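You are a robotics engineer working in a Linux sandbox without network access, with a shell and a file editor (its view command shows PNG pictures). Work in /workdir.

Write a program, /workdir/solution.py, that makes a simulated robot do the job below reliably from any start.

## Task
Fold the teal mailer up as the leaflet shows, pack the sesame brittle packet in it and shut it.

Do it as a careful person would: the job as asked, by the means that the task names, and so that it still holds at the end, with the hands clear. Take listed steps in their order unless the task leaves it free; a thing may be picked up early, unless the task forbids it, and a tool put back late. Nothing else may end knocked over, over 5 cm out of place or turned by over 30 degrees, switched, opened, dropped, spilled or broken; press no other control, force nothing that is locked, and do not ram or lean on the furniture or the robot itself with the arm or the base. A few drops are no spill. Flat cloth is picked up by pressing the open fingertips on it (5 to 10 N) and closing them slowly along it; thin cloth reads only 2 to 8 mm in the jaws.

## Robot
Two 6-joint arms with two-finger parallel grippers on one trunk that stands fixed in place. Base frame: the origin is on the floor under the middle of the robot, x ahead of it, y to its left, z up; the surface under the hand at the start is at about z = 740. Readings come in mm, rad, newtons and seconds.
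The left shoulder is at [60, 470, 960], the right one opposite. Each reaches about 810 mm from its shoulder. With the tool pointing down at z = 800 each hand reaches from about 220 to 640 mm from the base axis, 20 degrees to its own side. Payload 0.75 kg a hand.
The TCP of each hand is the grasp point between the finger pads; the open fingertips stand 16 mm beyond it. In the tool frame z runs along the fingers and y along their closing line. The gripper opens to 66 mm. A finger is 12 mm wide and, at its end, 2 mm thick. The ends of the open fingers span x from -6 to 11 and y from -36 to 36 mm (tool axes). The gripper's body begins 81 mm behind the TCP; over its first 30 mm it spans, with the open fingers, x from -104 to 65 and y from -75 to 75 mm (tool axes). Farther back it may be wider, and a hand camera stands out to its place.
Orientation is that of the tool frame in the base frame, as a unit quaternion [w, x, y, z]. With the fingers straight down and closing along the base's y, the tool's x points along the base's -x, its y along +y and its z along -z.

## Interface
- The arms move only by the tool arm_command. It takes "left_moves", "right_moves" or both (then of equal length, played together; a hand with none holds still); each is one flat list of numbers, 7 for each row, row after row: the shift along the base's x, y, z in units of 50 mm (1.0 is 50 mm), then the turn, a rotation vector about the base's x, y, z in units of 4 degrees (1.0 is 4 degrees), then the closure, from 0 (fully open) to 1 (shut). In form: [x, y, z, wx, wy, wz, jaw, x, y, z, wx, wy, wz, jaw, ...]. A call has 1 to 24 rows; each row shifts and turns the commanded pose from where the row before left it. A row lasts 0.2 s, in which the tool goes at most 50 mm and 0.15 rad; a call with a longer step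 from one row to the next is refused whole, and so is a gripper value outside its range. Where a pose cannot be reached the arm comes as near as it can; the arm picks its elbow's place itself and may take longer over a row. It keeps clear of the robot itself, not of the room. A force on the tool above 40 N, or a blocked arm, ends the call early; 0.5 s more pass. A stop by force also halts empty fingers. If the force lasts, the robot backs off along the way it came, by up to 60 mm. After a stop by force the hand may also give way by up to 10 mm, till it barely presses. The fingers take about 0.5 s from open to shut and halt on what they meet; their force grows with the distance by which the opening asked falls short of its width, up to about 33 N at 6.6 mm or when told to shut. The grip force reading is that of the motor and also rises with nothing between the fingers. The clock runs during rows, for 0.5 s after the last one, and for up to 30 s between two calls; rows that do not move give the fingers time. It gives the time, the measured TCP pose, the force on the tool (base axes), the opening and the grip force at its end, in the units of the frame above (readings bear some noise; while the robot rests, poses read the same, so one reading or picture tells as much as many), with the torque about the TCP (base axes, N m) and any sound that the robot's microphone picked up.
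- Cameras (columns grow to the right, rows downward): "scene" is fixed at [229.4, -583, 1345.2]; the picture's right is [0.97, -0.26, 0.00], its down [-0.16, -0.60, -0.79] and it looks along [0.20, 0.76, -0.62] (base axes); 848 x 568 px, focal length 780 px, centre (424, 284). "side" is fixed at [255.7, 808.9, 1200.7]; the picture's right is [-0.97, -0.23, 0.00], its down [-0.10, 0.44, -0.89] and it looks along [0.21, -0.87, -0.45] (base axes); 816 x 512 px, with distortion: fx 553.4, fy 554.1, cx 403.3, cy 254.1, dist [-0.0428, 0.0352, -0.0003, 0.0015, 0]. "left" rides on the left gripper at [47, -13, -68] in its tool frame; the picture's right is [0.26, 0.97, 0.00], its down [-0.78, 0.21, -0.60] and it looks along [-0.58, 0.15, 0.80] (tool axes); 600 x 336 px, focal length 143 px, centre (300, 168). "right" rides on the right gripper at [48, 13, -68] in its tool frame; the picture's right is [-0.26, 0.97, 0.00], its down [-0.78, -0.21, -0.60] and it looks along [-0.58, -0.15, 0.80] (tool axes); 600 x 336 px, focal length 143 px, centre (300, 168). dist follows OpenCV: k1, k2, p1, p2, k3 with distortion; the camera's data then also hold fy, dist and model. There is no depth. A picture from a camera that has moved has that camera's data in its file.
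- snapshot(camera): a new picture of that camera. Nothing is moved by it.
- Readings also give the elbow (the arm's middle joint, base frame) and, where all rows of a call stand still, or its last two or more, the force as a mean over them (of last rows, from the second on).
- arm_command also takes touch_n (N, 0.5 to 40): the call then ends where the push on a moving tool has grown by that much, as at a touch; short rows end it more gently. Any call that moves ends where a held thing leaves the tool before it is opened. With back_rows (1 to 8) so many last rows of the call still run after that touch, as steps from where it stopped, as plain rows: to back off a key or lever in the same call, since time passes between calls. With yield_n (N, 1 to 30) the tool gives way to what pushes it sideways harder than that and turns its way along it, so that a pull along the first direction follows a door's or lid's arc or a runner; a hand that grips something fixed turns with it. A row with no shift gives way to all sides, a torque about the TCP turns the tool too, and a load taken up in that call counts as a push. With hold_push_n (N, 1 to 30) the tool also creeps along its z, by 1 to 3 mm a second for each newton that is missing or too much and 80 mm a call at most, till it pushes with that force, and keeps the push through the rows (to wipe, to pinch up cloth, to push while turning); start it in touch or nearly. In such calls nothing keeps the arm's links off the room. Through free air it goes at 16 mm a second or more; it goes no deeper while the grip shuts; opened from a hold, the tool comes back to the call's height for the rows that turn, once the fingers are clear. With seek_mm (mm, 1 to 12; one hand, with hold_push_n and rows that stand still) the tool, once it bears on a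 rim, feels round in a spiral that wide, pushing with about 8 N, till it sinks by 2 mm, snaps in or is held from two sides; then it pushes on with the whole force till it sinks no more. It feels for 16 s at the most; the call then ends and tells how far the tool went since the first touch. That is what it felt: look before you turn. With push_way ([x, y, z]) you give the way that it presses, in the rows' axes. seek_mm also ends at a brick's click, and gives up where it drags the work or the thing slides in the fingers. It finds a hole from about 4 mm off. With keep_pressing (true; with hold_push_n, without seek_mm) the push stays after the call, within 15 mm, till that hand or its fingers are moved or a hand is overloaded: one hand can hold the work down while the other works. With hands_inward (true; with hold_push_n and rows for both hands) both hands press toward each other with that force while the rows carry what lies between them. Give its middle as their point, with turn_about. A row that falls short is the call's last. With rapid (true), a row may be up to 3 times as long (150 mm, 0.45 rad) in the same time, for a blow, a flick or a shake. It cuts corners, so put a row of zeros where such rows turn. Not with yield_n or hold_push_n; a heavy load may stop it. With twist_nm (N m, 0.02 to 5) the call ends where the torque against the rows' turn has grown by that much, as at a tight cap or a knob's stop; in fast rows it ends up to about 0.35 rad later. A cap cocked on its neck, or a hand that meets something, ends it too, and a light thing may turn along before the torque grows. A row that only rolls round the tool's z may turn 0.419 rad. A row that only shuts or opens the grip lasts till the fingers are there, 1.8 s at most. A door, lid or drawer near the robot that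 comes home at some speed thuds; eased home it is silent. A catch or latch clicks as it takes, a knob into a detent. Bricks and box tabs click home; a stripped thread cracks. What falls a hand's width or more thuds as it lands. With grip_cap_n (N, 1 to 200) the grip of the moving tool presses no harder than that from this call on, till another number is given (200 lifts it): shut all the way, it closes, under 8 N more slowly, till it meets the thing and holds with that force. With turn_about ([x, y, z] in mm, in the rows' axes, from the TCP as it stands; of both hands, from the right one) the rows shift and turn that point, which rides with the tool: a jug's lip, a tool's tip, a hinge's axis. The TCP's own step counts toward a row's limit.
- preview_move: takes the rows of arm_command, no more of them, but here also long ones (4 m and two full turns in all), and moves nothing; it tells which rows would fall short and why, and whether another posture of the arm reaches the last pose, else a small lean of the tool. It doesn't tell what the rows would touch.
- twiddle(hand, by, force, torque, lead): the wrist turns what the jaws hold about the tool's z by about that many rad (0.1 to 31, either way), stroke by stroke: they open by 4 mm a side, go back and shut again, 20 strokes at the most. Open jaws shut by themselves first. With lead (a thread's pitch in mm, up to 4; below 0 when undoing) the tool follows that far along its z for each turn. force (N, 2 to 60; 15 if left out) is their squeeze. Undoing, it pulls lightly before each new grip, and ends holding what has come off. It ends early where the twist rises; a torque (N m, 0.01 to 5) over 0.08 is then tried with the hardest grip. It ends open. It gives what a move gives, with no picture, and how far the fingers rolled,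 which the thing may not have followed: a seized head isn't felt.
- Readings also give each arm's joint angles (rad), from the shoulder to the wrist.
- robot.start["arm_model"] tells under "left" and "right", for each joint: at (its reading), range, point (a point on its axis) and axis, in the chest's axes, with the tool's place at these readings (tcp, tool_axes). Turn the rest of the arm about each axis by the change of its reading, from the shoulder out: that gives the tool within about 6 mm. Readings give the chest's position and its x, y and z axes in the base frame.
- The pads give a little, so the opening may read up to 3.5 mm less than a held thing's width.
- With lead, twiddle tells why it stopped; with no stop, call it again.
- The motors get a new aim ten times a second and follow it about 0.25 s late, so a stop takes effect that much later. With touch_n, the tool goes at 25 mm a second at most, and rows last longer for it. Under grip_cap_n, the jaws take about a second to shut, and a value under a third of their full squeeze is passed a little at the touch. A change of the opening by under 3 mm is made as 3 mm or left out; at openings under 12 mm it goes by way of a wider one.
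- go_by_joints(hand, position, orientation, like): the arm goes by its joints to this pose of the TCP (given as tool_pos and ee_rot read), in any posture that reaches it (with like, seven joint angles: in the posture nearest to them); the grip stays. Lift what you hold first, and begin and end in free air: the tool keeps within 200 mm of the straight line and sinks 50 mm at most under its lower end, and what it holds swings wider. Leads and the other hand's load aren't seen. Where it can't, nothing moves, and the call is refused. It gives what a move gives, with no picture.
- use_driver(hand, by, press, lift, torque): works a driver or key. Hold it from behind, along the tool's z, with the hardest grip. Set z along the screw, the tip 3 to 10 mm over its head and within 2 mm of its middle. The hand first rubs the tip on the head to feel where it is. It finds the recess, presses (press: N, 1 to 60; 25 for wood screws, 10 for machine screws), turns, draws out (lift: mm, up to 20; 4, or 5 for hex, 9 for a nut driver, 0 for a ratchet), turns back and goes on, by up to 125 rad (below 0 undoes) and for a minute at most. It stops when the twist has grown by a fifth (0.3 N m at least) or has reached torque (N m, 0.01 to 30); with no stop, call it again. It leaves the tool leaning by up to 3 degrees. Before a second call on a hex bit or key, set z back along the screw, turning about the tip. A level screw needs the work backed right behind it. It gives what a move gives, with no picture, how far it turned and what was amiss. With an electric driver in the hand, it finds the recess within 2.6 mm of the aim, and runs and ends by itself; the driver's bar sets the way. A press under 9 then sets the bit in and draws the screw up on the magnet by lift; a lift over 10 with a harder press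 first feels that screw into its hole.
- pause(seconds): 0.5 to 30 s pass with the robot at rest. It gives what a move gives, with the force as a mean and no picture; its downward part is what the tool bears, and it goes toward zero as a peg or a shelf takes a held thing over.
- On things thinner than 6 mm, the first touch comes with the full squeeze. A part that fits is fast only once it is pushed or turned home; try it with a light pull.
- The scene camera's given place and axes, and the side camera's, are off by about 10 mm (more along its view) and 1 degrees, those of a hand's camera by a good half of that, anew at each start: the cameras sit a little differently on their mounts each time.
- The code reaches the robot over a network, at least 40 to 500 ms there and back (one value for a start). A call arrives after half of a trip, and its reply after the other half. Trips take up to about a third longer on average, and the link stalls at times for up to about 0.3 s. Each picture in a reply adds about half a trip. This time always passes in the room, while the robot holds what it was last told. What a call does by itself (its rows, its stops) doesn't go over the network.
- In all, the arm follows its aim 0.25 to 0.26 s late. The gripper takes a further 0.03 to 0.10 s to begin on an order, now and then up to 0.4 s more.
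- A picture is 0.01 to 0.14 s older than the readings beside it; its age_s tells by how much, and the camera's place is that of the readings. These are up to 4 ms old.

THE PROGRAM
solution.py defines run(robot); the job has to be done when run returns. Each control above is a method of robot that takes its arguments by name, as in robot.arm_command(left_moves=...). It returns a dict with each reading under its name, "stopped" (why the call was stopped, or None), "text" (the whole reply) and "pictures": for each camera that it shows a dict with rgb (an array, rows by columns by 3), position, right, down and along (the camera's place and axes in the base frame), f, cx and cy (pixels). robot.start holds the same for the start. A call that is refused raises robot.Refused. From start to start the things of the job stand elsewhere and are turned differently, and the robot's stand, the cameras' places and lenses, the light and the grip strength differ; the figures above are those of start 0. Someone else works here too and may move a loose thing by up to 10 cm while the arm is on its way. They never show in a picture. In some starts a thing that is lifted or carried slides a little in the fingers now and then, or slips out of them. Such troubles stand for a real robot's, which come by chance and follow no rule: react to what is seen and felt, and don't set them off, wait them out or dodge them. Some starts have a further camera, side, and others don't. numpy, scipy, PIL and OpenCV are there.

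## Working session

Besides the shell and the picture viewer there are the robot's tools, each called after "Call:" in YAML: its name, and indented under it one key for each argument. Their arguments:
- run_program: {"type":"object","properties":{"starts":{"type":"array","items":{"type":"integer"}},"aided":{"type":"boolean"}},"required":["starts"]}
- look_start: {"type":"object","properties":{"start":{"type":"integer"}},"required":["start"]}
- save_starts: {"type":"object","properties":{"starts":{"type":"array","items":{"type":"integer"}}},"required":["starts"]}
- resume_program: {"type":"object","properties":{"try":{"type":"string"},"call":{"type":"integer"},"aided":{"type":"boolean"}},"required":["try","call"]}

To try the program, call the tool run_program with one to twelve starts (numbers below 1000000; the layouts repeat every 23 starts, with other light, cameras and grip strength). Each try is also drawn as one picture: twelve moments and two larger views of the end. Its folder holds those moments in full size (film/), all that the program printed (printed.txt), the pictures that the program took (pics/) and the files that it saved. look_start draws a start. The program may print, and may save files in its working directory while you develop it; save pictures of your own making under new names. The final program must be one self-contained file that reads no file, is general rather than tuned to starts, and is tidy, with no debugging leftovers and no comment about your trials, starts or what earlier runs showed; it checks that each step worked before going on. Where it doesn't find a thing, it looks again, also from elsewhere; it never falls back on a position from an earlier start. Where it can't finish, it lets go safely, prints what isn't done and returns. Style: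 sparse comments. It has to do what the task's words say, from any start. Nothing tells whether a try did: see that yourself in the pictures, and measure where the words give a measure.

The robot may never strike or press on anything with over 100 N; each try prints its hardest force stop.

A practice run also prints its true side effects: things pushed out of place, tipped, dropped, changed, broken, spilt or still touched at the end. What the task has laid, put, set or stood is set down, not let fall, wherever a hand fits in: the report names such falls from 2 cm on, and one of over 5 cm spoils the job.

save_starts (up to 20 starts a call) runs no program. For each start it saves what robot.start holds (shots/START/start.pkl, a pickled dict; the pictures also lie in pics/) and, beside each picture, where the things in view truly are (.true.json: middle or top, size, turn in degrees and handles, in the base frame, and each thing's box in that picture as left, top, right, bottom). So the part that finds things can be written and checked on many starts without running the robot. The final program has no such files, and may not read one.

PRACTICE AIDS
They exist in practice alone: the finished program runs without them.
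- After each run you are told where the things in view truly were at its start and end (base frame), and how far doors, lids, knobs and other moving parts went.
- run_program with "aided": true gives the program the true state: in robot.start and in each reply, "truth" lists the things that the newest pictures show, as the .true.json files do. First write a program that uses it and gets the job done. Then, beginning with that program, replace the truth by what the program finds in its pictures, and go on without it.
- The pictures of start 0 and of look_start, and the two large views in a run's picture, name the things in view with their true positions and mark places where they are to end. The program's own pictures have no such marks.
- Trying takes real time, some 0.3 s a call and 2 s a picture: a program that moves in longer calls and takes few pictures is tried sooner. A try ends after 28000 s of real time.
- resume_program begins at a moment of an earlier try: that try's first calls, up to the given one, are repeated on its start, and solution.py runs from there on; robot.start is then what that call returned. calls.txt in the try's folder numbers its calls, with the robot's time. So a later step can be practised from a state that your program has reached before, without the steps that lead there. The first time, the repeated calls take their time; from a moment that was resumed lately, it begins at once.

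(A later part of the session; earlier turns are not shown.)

View /workdir/tmp/m.png

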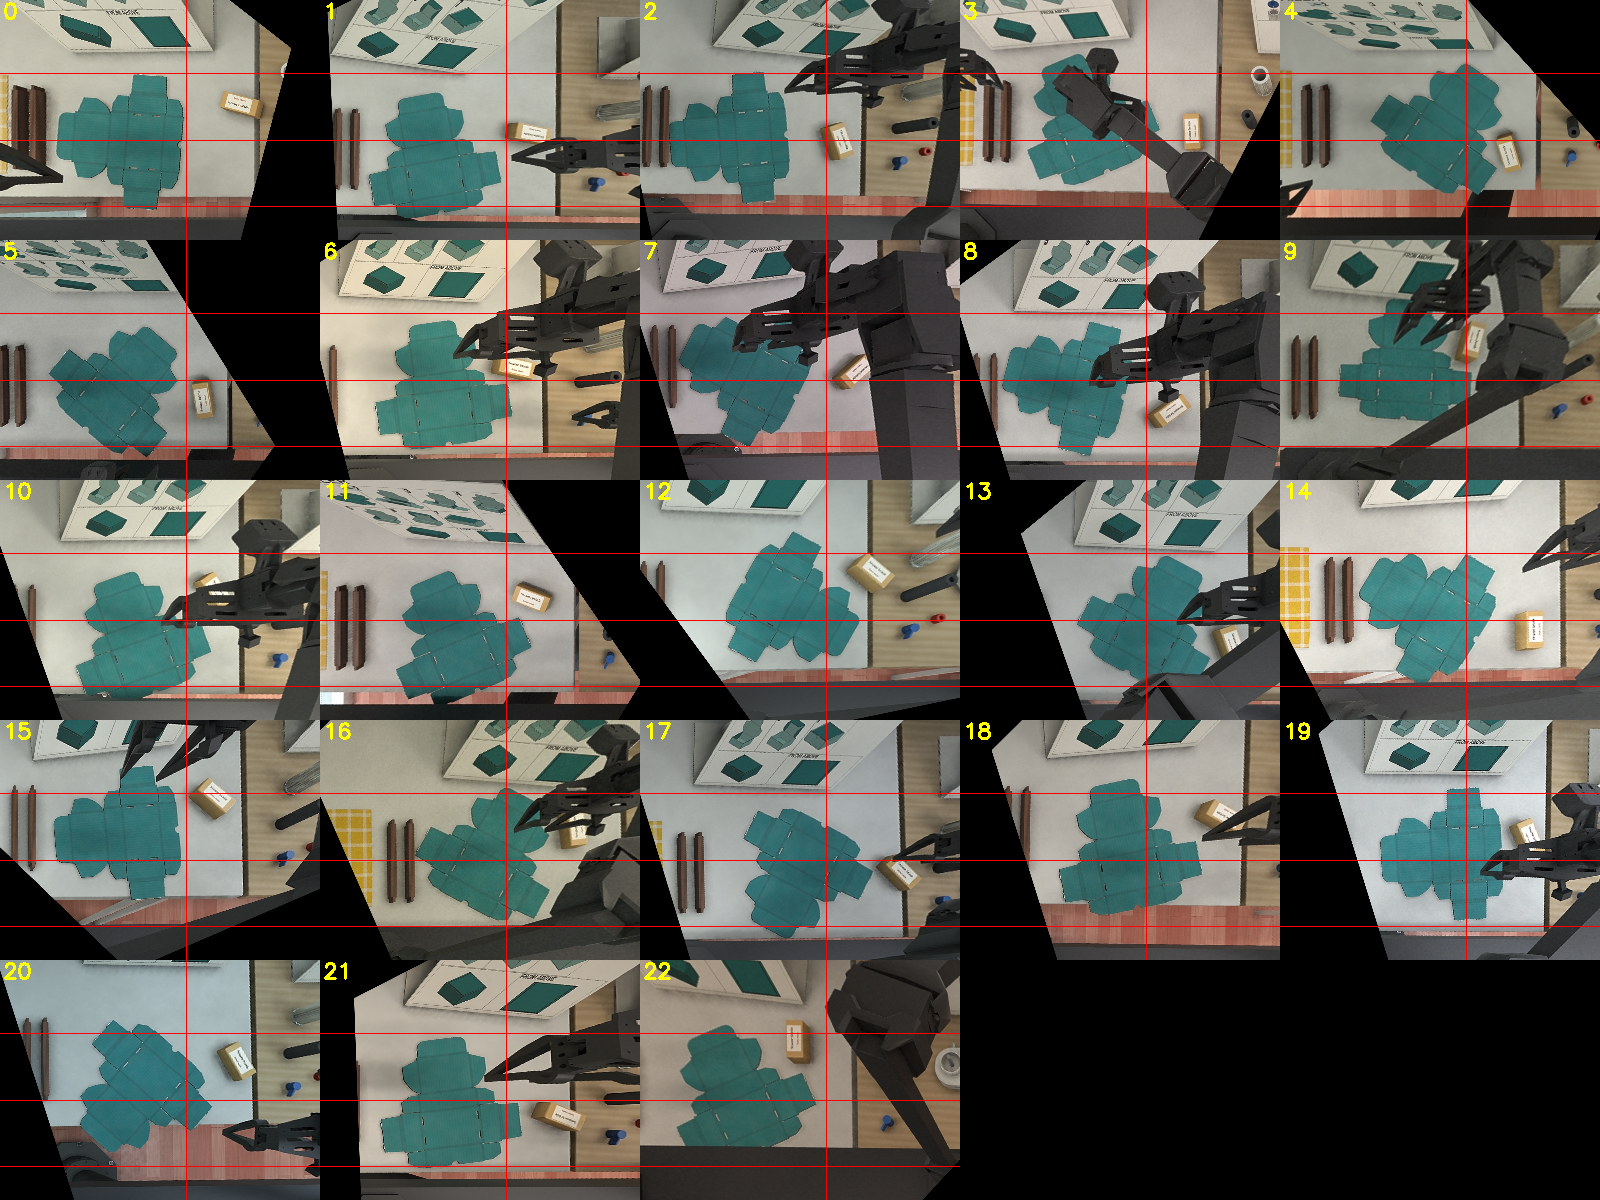

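```bash
cd /workdir && cat > data.py <<'E'
import glob,pickle,numpy as np,re
def recs(pattern='runs/*/rec*.pkl',unique=True):
    seen={}
    for f in sorted(glob.glob('/workdir/'+pattern)):
        r=pickle.load(open(f,'rb')); r['f']=f[14:]; r['start']=int(re.search(r'start(\d+)',f)[1])
        seen[(r['start'],r['cam'],tuple(r['stage']),tuple(int(v/25+.5) for k,v in sorted(r['angle'].items()))) if unique else f]=r
    return list(seen.values())
E
python3 - <<'E'
from data import *; import cv2
R=[r for r in recs() if r['cam']!='scene']; print(len(R),len(recs()))
T=[]
for i,r in enumerate(R):
    im=np.ascontiguousarray(r['pic']['rgb'][:250,100:500,::-1]); cv2.putText(im,f"{i} {r['stage'][:1]} {r['cam'][0]}",(3,240),0,.5,(0,255,255),1); T.append(cv2.resize(im,None,fx=.75,fy=.75,interpolation=cv2.INTER_AREA))
T=T[:42]+[T[0]*0]*(-len(T[:42])%6)
cv2.imwrite('tmp/m.png',np.vstack([np.hstack(T[i:i+6]) for i in range(0,len(T),6)]))
E
```

```text
49 73
```

View /workdir/tmp/m.png

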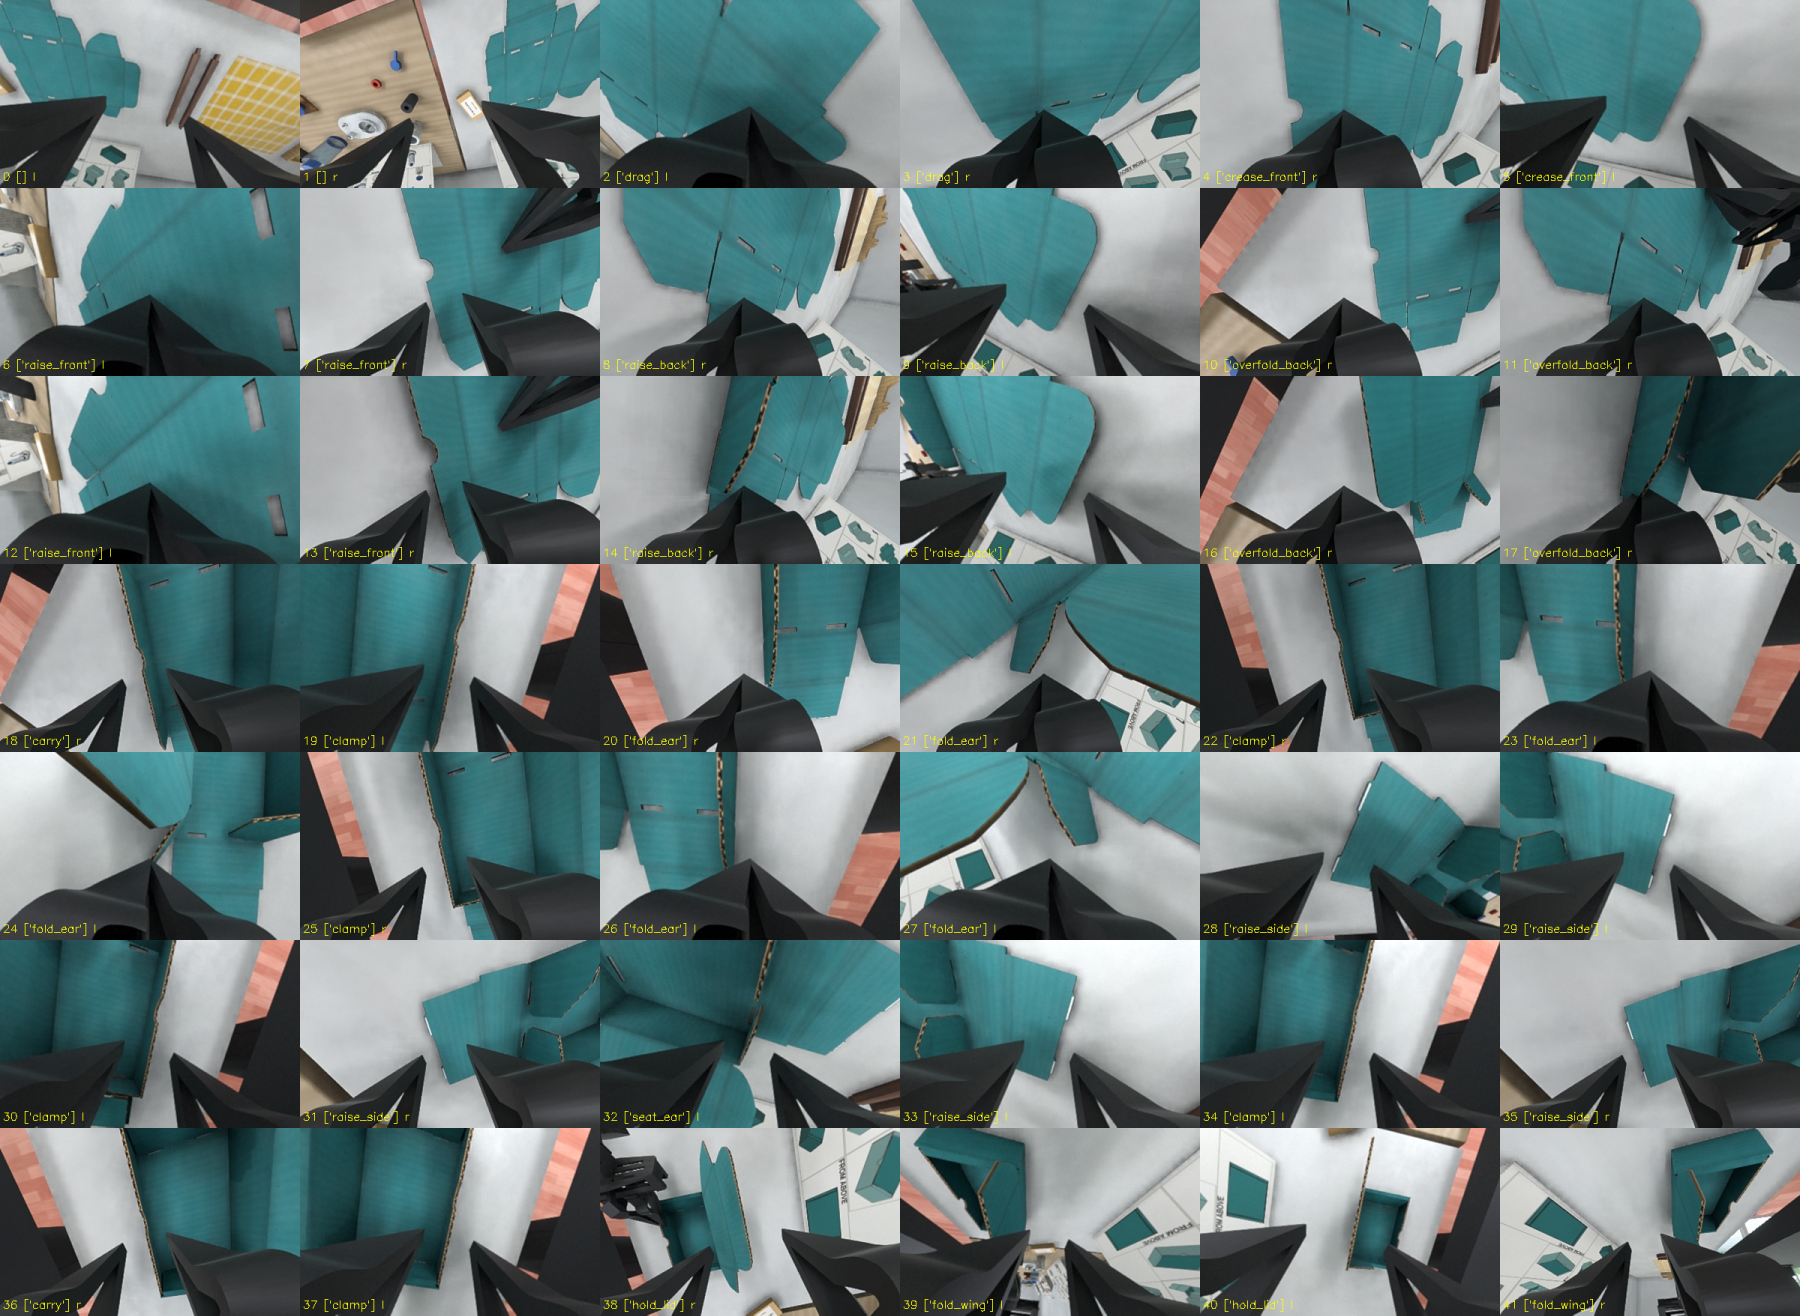

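```bash
cd /workdir && ls && cat core.py
```

```text
__pycache__
core.py
data.py
dev.py
dp.py
dry.py
hull.py
kin.py
lg
ortho.py
pics
runs
scan.py
shots
solution.py
start0
steps.py
tmp
tools.py
vis.py
xlib.py
import re

import numpy as np
from scipy.spatial.transform import Rotation

TABLE = 740.0
HANDS = ("left", "right")
DOWN = np.array([0.0, 0.0, -1.0])
TIP = np.array([5.5, 0.0, 16.0])
JAW = np.array([0.0, 33.0, 0.0])


class Trouble(Exception):
    """A step did not go as meant; the caller may look again and repeat it."""


def unit(v):
    v = np.asarray(v, float)
    return v / np.linalg.norm(v)


def turn(rotvec):
    return Rotation.from_rotvec(rotvec).as_matrix()


def rotvec(R):
    return Rotation.from_matrix(R).as_rotvec()


def about_z(degrees):
    return turn([0, 0, np.radians(degrees)])


def cos_sin(degrees):
    return np.cos(np.radians(degrees)), np.sin(np.radians(degrees))


def wrap(degrees):
    return (degrees + 180) % 360 - 180


def tool_axes(lean_x, lean_y, camera):
    """Fingers down, the hand leaning by these degrees, its camera side toward that azimuth."""
    z = -unit([np.tan(np.radians(lean_x)), np.tan(np.radians(lean_y)), 1])
    x = np.array([*cos_sin(camera), 0])
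    x = unit(x - z * (x @ z))
    return np.stack([x, np.cross(z, x), z], 1)


class Arm:
    """Kinematics of one arm, in the six joints that move."""

    MOVING = [0, 1, 3, 4, 5, 6]

    def __init__(self, start, name):
        model, chest = start["arm_model"][name], np.array([0, 0, 960.0])
        self.q0 = np.array(model["at"])[self.MOVING]
        self.range = np.array(model["range"])[self.MOVING]
        self.range[1, 1] -= 0.12
        self.points = np.array(model["point"])[self.MOVING] + chest
        self.axes = np.array([unit(model["axis"][j]) for j in self.MOVING])
        self.cross = [np.cross(np.eye(3), a) for a in self.axes]
        self.p0 = np.array(model["tcp"]) + chest
        self.R0 = Rotation.from_matrix(np.array(model["tool_axes"]).T).as_matrix()

    def chain(self, q):
        R, t, axes, points = np.eye(3), np.zeros(3), [], []
        for axis, point, K, d in zip(self.axes, self.points, self.cross, q - self.q0):
            axes.append(R @ axis)
            points.append(R @ point + t)
            r = np.eye(3) + np.sin(d) * K + (1 - np.cos(d)) * K @ K
            t, R = t + R @ (point - r @ point), R @ r
        return R @ self.p0 + t, R @ self.R0, np.array(axes), np.array(points)

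    def pose(self, q):
        return self.chain(q)[:2]

    def solve(self, p, R, q):
        for _ in range(60):
            p1, R1, axes, points = self.chain(q)
            miss = np.r_[p - p1, 200 * rotvec(R @ R1.T)]
            if np.abs(miss).max() < 0.02:
                break
            J = np.vstack([np.cross(axes, p1 - points).T, 200 * axes.T])
            step = np.linalg.solve(J.T @ J + 4 * np.eye(6), J.T @ miss)
            q = np.clip(q + step * min(1, 0.3 / np.abs(step).max()), *self.range.T)
        return q, np.linalg.norm(miss)

    def posture(self, p, R):
        """Joints for a pose with the wrist unflipped, or None."""
        heading = np.arctan2(*(p - self.points[0])[1::-1]) - np.arctan2(*(self.p0 - self.points[0])[1::-1])
        for roll in (0, 2, -2):
            seed = np.array([self.q0[0] + heading * self.axes[0, 2], 0.6, 1.2, 0, 1.3, roll])
            q, miss = self.solve(p, R, seed)
            if miss < 1 and abs(q[3]) < 2 and q[4] > 0.15:
                return q
        return None


class Hand:
    """Turns wanted joint angles into rows that make up for the soft joints' sag and friction."""

    STIFFNESS = np.array([220, 235, 260, 75, 100, 30.0])

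    def __init__(self, start, name):
        self.name, self.arm = name, Arm(start, name)
        self.read(start)
        self.q = self.measured.copy()
        self.sent = (self.p, self.R)
        self.sense, self.bias, self.push = np.zeros(6), np.zeros(6), np.zeros(3)
        self.tip, self.jaw = TIP, 0.0

    def read(self, reply):
        w, x, y, z = reply[self.name + "_ee_rot"]
        self.p = np.array(reply[self.name + "_tool_pos"], float)
        self.R = Rotation.from_quat([x, y, z, w]).as_matrix()
        self.force = np.array(reply[self.name + "_wrist_force"], float)
        self.torque = np.array(reply[self.name + "_torque"], float)
        self.opening = reply[self.name + "_opening"]
        self.measured = self.arm.solve(self.p, self.R, np.array(reply[self.name + "_joint angles"])[Arm.MOVING])[0]

    def at(self):
        return self.p + self.R @ self.tip

    def aim(self):
        p, R = self.arm.pose(self.q)
        return p + R @ self.tip, R

    def command(self, q):
        p, R, axes, points = self.arm.chain(q)
        reach = np.hypot(*(points[4] - points[1])[:2])
        sag = np.array([0, -0.055 * reach, -5.5, 2, 0, 1.5])
        friction = np.array([2.8, 9 + 0.024 * reach, 7.3, 3.5, 4.7, 3.5])
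        load = np.cross(axes, p + R @ self.tip - points) @ self.push / self.STIFFNESS
        return self.arm.pose(q + self.bias + (sag + friction * self.sense + load) / 1000)

    def row(self, q, jaw, push):
        self.q, self.jaw, self.push = q, jaw, push
        (p0, R0), (p, R) = self.sent, self.command(q)
        self.sent = (p, R)
        return np.r_[(p - p0) / 50, rotvec(R @ R0.T) / np.radians(4), jaw]

    def levers(self, q):
        p, R, axes, points = self.arm.chain(q)
        return np.cross(axes, p + R @ self.tip - points)

    def give(self, force):
        """How far the fingertip yields to a force."""
        J = self.levers(self.q)
        return J.T @ (J @ force / self.STIFFNESS) / 1000

    def strained(self):
        """Where the motors aim the hand, reckoned from the load that they report."""
        p, R, axes, points = self.arm.chain(self.measured)
        load = np.cross(axes, p - points) @ self.force / 1000 + axes @ self.torque
        return self.arm.pose(self.measured - load / self.STIFFNESS)[0]

    def line(self, way, step):
        """Joint path through waypoints (tip, axes, jaw, push); what is None or left out stays."""
        now, q, path = [*self.aim(), self.jaw, self.push], self.q, []
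        for point in way:
            new = [old if v is None else np.asarray(v, float) for v, old in zip([*point, *[None] * 4], now)]
            shift, spin = new[0] - now[0], rotvec(new[1] @ now[1].T)
            n = int(max((np.linalg.norm(shift) + 20 * np.linalg.norm(spin)) / step, np.linalg.norm(spin) / 0.1)) + 1
            for k in np.arange(1, n + 1) / n:
                R = turn(spin * k) @ now[1]
                q, miss = self.arm.solve(now[0] + shift * k - R @ self.tip, R, q)
                if miss > 1:
                    raise Trouble(f"the {self.name} arm cannot reach {np.round(new[0])}")
                path.append((q, float(now[2] + (new[2] - now[2]) * k), now[3] + (new[3] - now[3]) * k))
            now = new
        return path

    def swing(self, tip, R, jaw):
        """Joint path straight to a pose, for travel through free air."""
        goal = self.arm.posture(tip - R @ self.tip, R)
        if goal is None:
            raise Trouble(f"the {self.name} arm cannot reach {np.round(tip)}")
        n = int(np.max(np.abs(goal - self.q) / [0.07, 0.07, 0.08, 0.12, 0.12, 0.13])) + 2
        return [(self.q + (goal - self.q) * k / n, jaw, np.zeros(3)) for k in range(1, n + 1)]


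class Rig:
    """Both hands and the calls that move them."""

    carrying, clicks = False, 0

    def __init__(self, robot):
        self.robot = robot
        self.left, self.right = self.hands = [Hand(robot.start, name) for name in HANDS]

    def take(self, reply):
        for hand in self.hands:
            hand.read(reply)
        self.clicks += sum(line.count("click") for line in reply["text"].split("\n") if line.startswith("heard"))
        return reply

    def play(self, paths, learn=False, **options):
        """Send the hands along joint paths together; with learn, their lag at the end corrects later moves."""
        n = max(len(path) for path in paths.values())
        paths = {hand: path + [path[-1]] * (n - len(path)) for hand, path in paths.items()}
        rows, settled = {}, {}
        for hand, path in paths.items():
            path = [(hand.q, hand.jaw, hand.push)] + path
            steps = np.diff([q for q, _, _ in path], axis=0)
            rows[hand], run = [], np.zeros(6)
            for point, step in zip(path, [steps[0], *steps]):
                sense = np.where(np.abs(step) > 3e-4, np.sign(step), hand.sense)
                run = np.where(sense == hand.sense, run, 0) + np.abs(step)
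                hand.sense = sense
                rows[hand].append(hand.row(*point))
            settled[hand] = run > 0.008
        size = np.max([np.maximum(np.linalg.norm(r[:, :3], axis=1), np.linalg.norm(r[:, 3:6], axis=1) / 2.14)
                       for r in map(np.array, rows.values())], axis=0)
        cuts = (size * 1.01).astype(int) + 1
        for hand in rows:
            rows[hand] = np.array(rows[hand])
            rows[hand][:, :6] /= cuts[:, None]
            rows[hand] = np.repeat(rows[hand], cuts, axis=0)
        for first in range(0, cuts.sum(), 24):
            moves = {hand.name + "_moves": r[first:first + 24].ravel().tolist() for hand, r in rows.items()}
            reply = self.take(self.robot.arm_command(**moves, **options))
            why = reply["stopped"] or ("an arm fell short" if "out of reach" in reply["text"] else None)
            if why:
                row = re.search(r"row (\d+)", why)
                done = min(max(np.searchsorted(np.cumsum(cuts), first + int(row[1]) if row else first) - 1, 0), n - 1)
                rest = {hand: [(hand.q, hand.jaw, hand.push)] for hand in self.hands}
                for hand in self.hands:
                    hand.sent = (hand.p, hand.R)
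                    if hand in paths:
                        hand.q, hand.jaw = paths[hand][done][:2]
                        rest[hand] = paths[hand][min(done + 1, n - 1):]
                if "held thing" in why and not self.carrying:
                    return self.play(rest, learn, **options)
                for hand in self.hands:
                    hand.q, hand.push = hand.measured.copy(), np.zeros(3)
                raise Trouble(why)
        if learn:
            for hand in paths:
                hand.bias = np.clip(hand.bias + 0.8 * np.where(settled[hand], hand.q - hand.measured, 0), -0.02, 0.02)
        return reply

    def move(self, hand, *way, step=20, **options):
        return self.play({hand: hand.line(way, step)}, **options)

    def bear(self, hand, point, force):
        """Push with a force on something that the fingertip rests against at a point."""
        q = hand.line([(point,)], 1000)[-1][0]
        hand.q, hand.sense = q, np.sign(hand.levers(q) @ force)
        self.play({hand: [(q, hand.jaw, (hand.push + force) / 2), (q, hand.jaw, force)]})

    def press(self, hand, force):
        """Bear down till the fingertip rests on something, and keep that push."""
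        spot, free = hand.aim()[0], -hand.give(DOWN * force)[2]
        for _ in range(8):
            before = hand.at()
            self.bear(hand, (*spot[:2], before[2]), DOWN * force)
            sunk = before[2] - hand.at()[2]
            if sunk < 0.6 * free:
                spot = hand.at()
            if sunk < 0.6 + 0.1 * free:
                return
        raise Trouble(f"the {hand.name} hand found nothing to press on")

    def skim(self, hand, *way, rows=0):
        """Move along a way while the robot keeps the fingertip lightly on the table."""
        before = hand.sent[0] - hand.strained()
        self.move(hand, *way, *[()] * rows, step=3, hold_push_n=3, push_way=DOWN.tolist())
        crept = (hand.strained() + before - hand.sent[0]) * [0, 0, 1]
        hand.sent = (hand.sent[0] + crept, hand.sent[1])
        hand.q = hand.line([((*hand.aim()[0][:2], hand.at()[2]),)], 1000)[-1][0]
        hand.push = hand.push * [1, 1, 0] + DOWN * 3

    def anchor(self, hand, rise=12):
        """Rise a little by an absolute move, after which the commanded pose is known exactly."""
        hand.q = hand.arm.solve(hand.p - DOWN * rise, hand.R, hand.measured)[0]
        hand.sense, hand.push = np.sign(hand.q - hand.measured), np.zeros(3)
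        p, R = hand.sent = hand.command(hand.q)
        x, y, z, w = Rotation.from_matrix(R).as_quat().tolist()
        self.take(self.robot.go_by_joints(hand=hand.name, position=p.tolist(), orientation=[w, x, y, z],
                                          like=np.insert(hand.q, 2, 0).tolist()))
```

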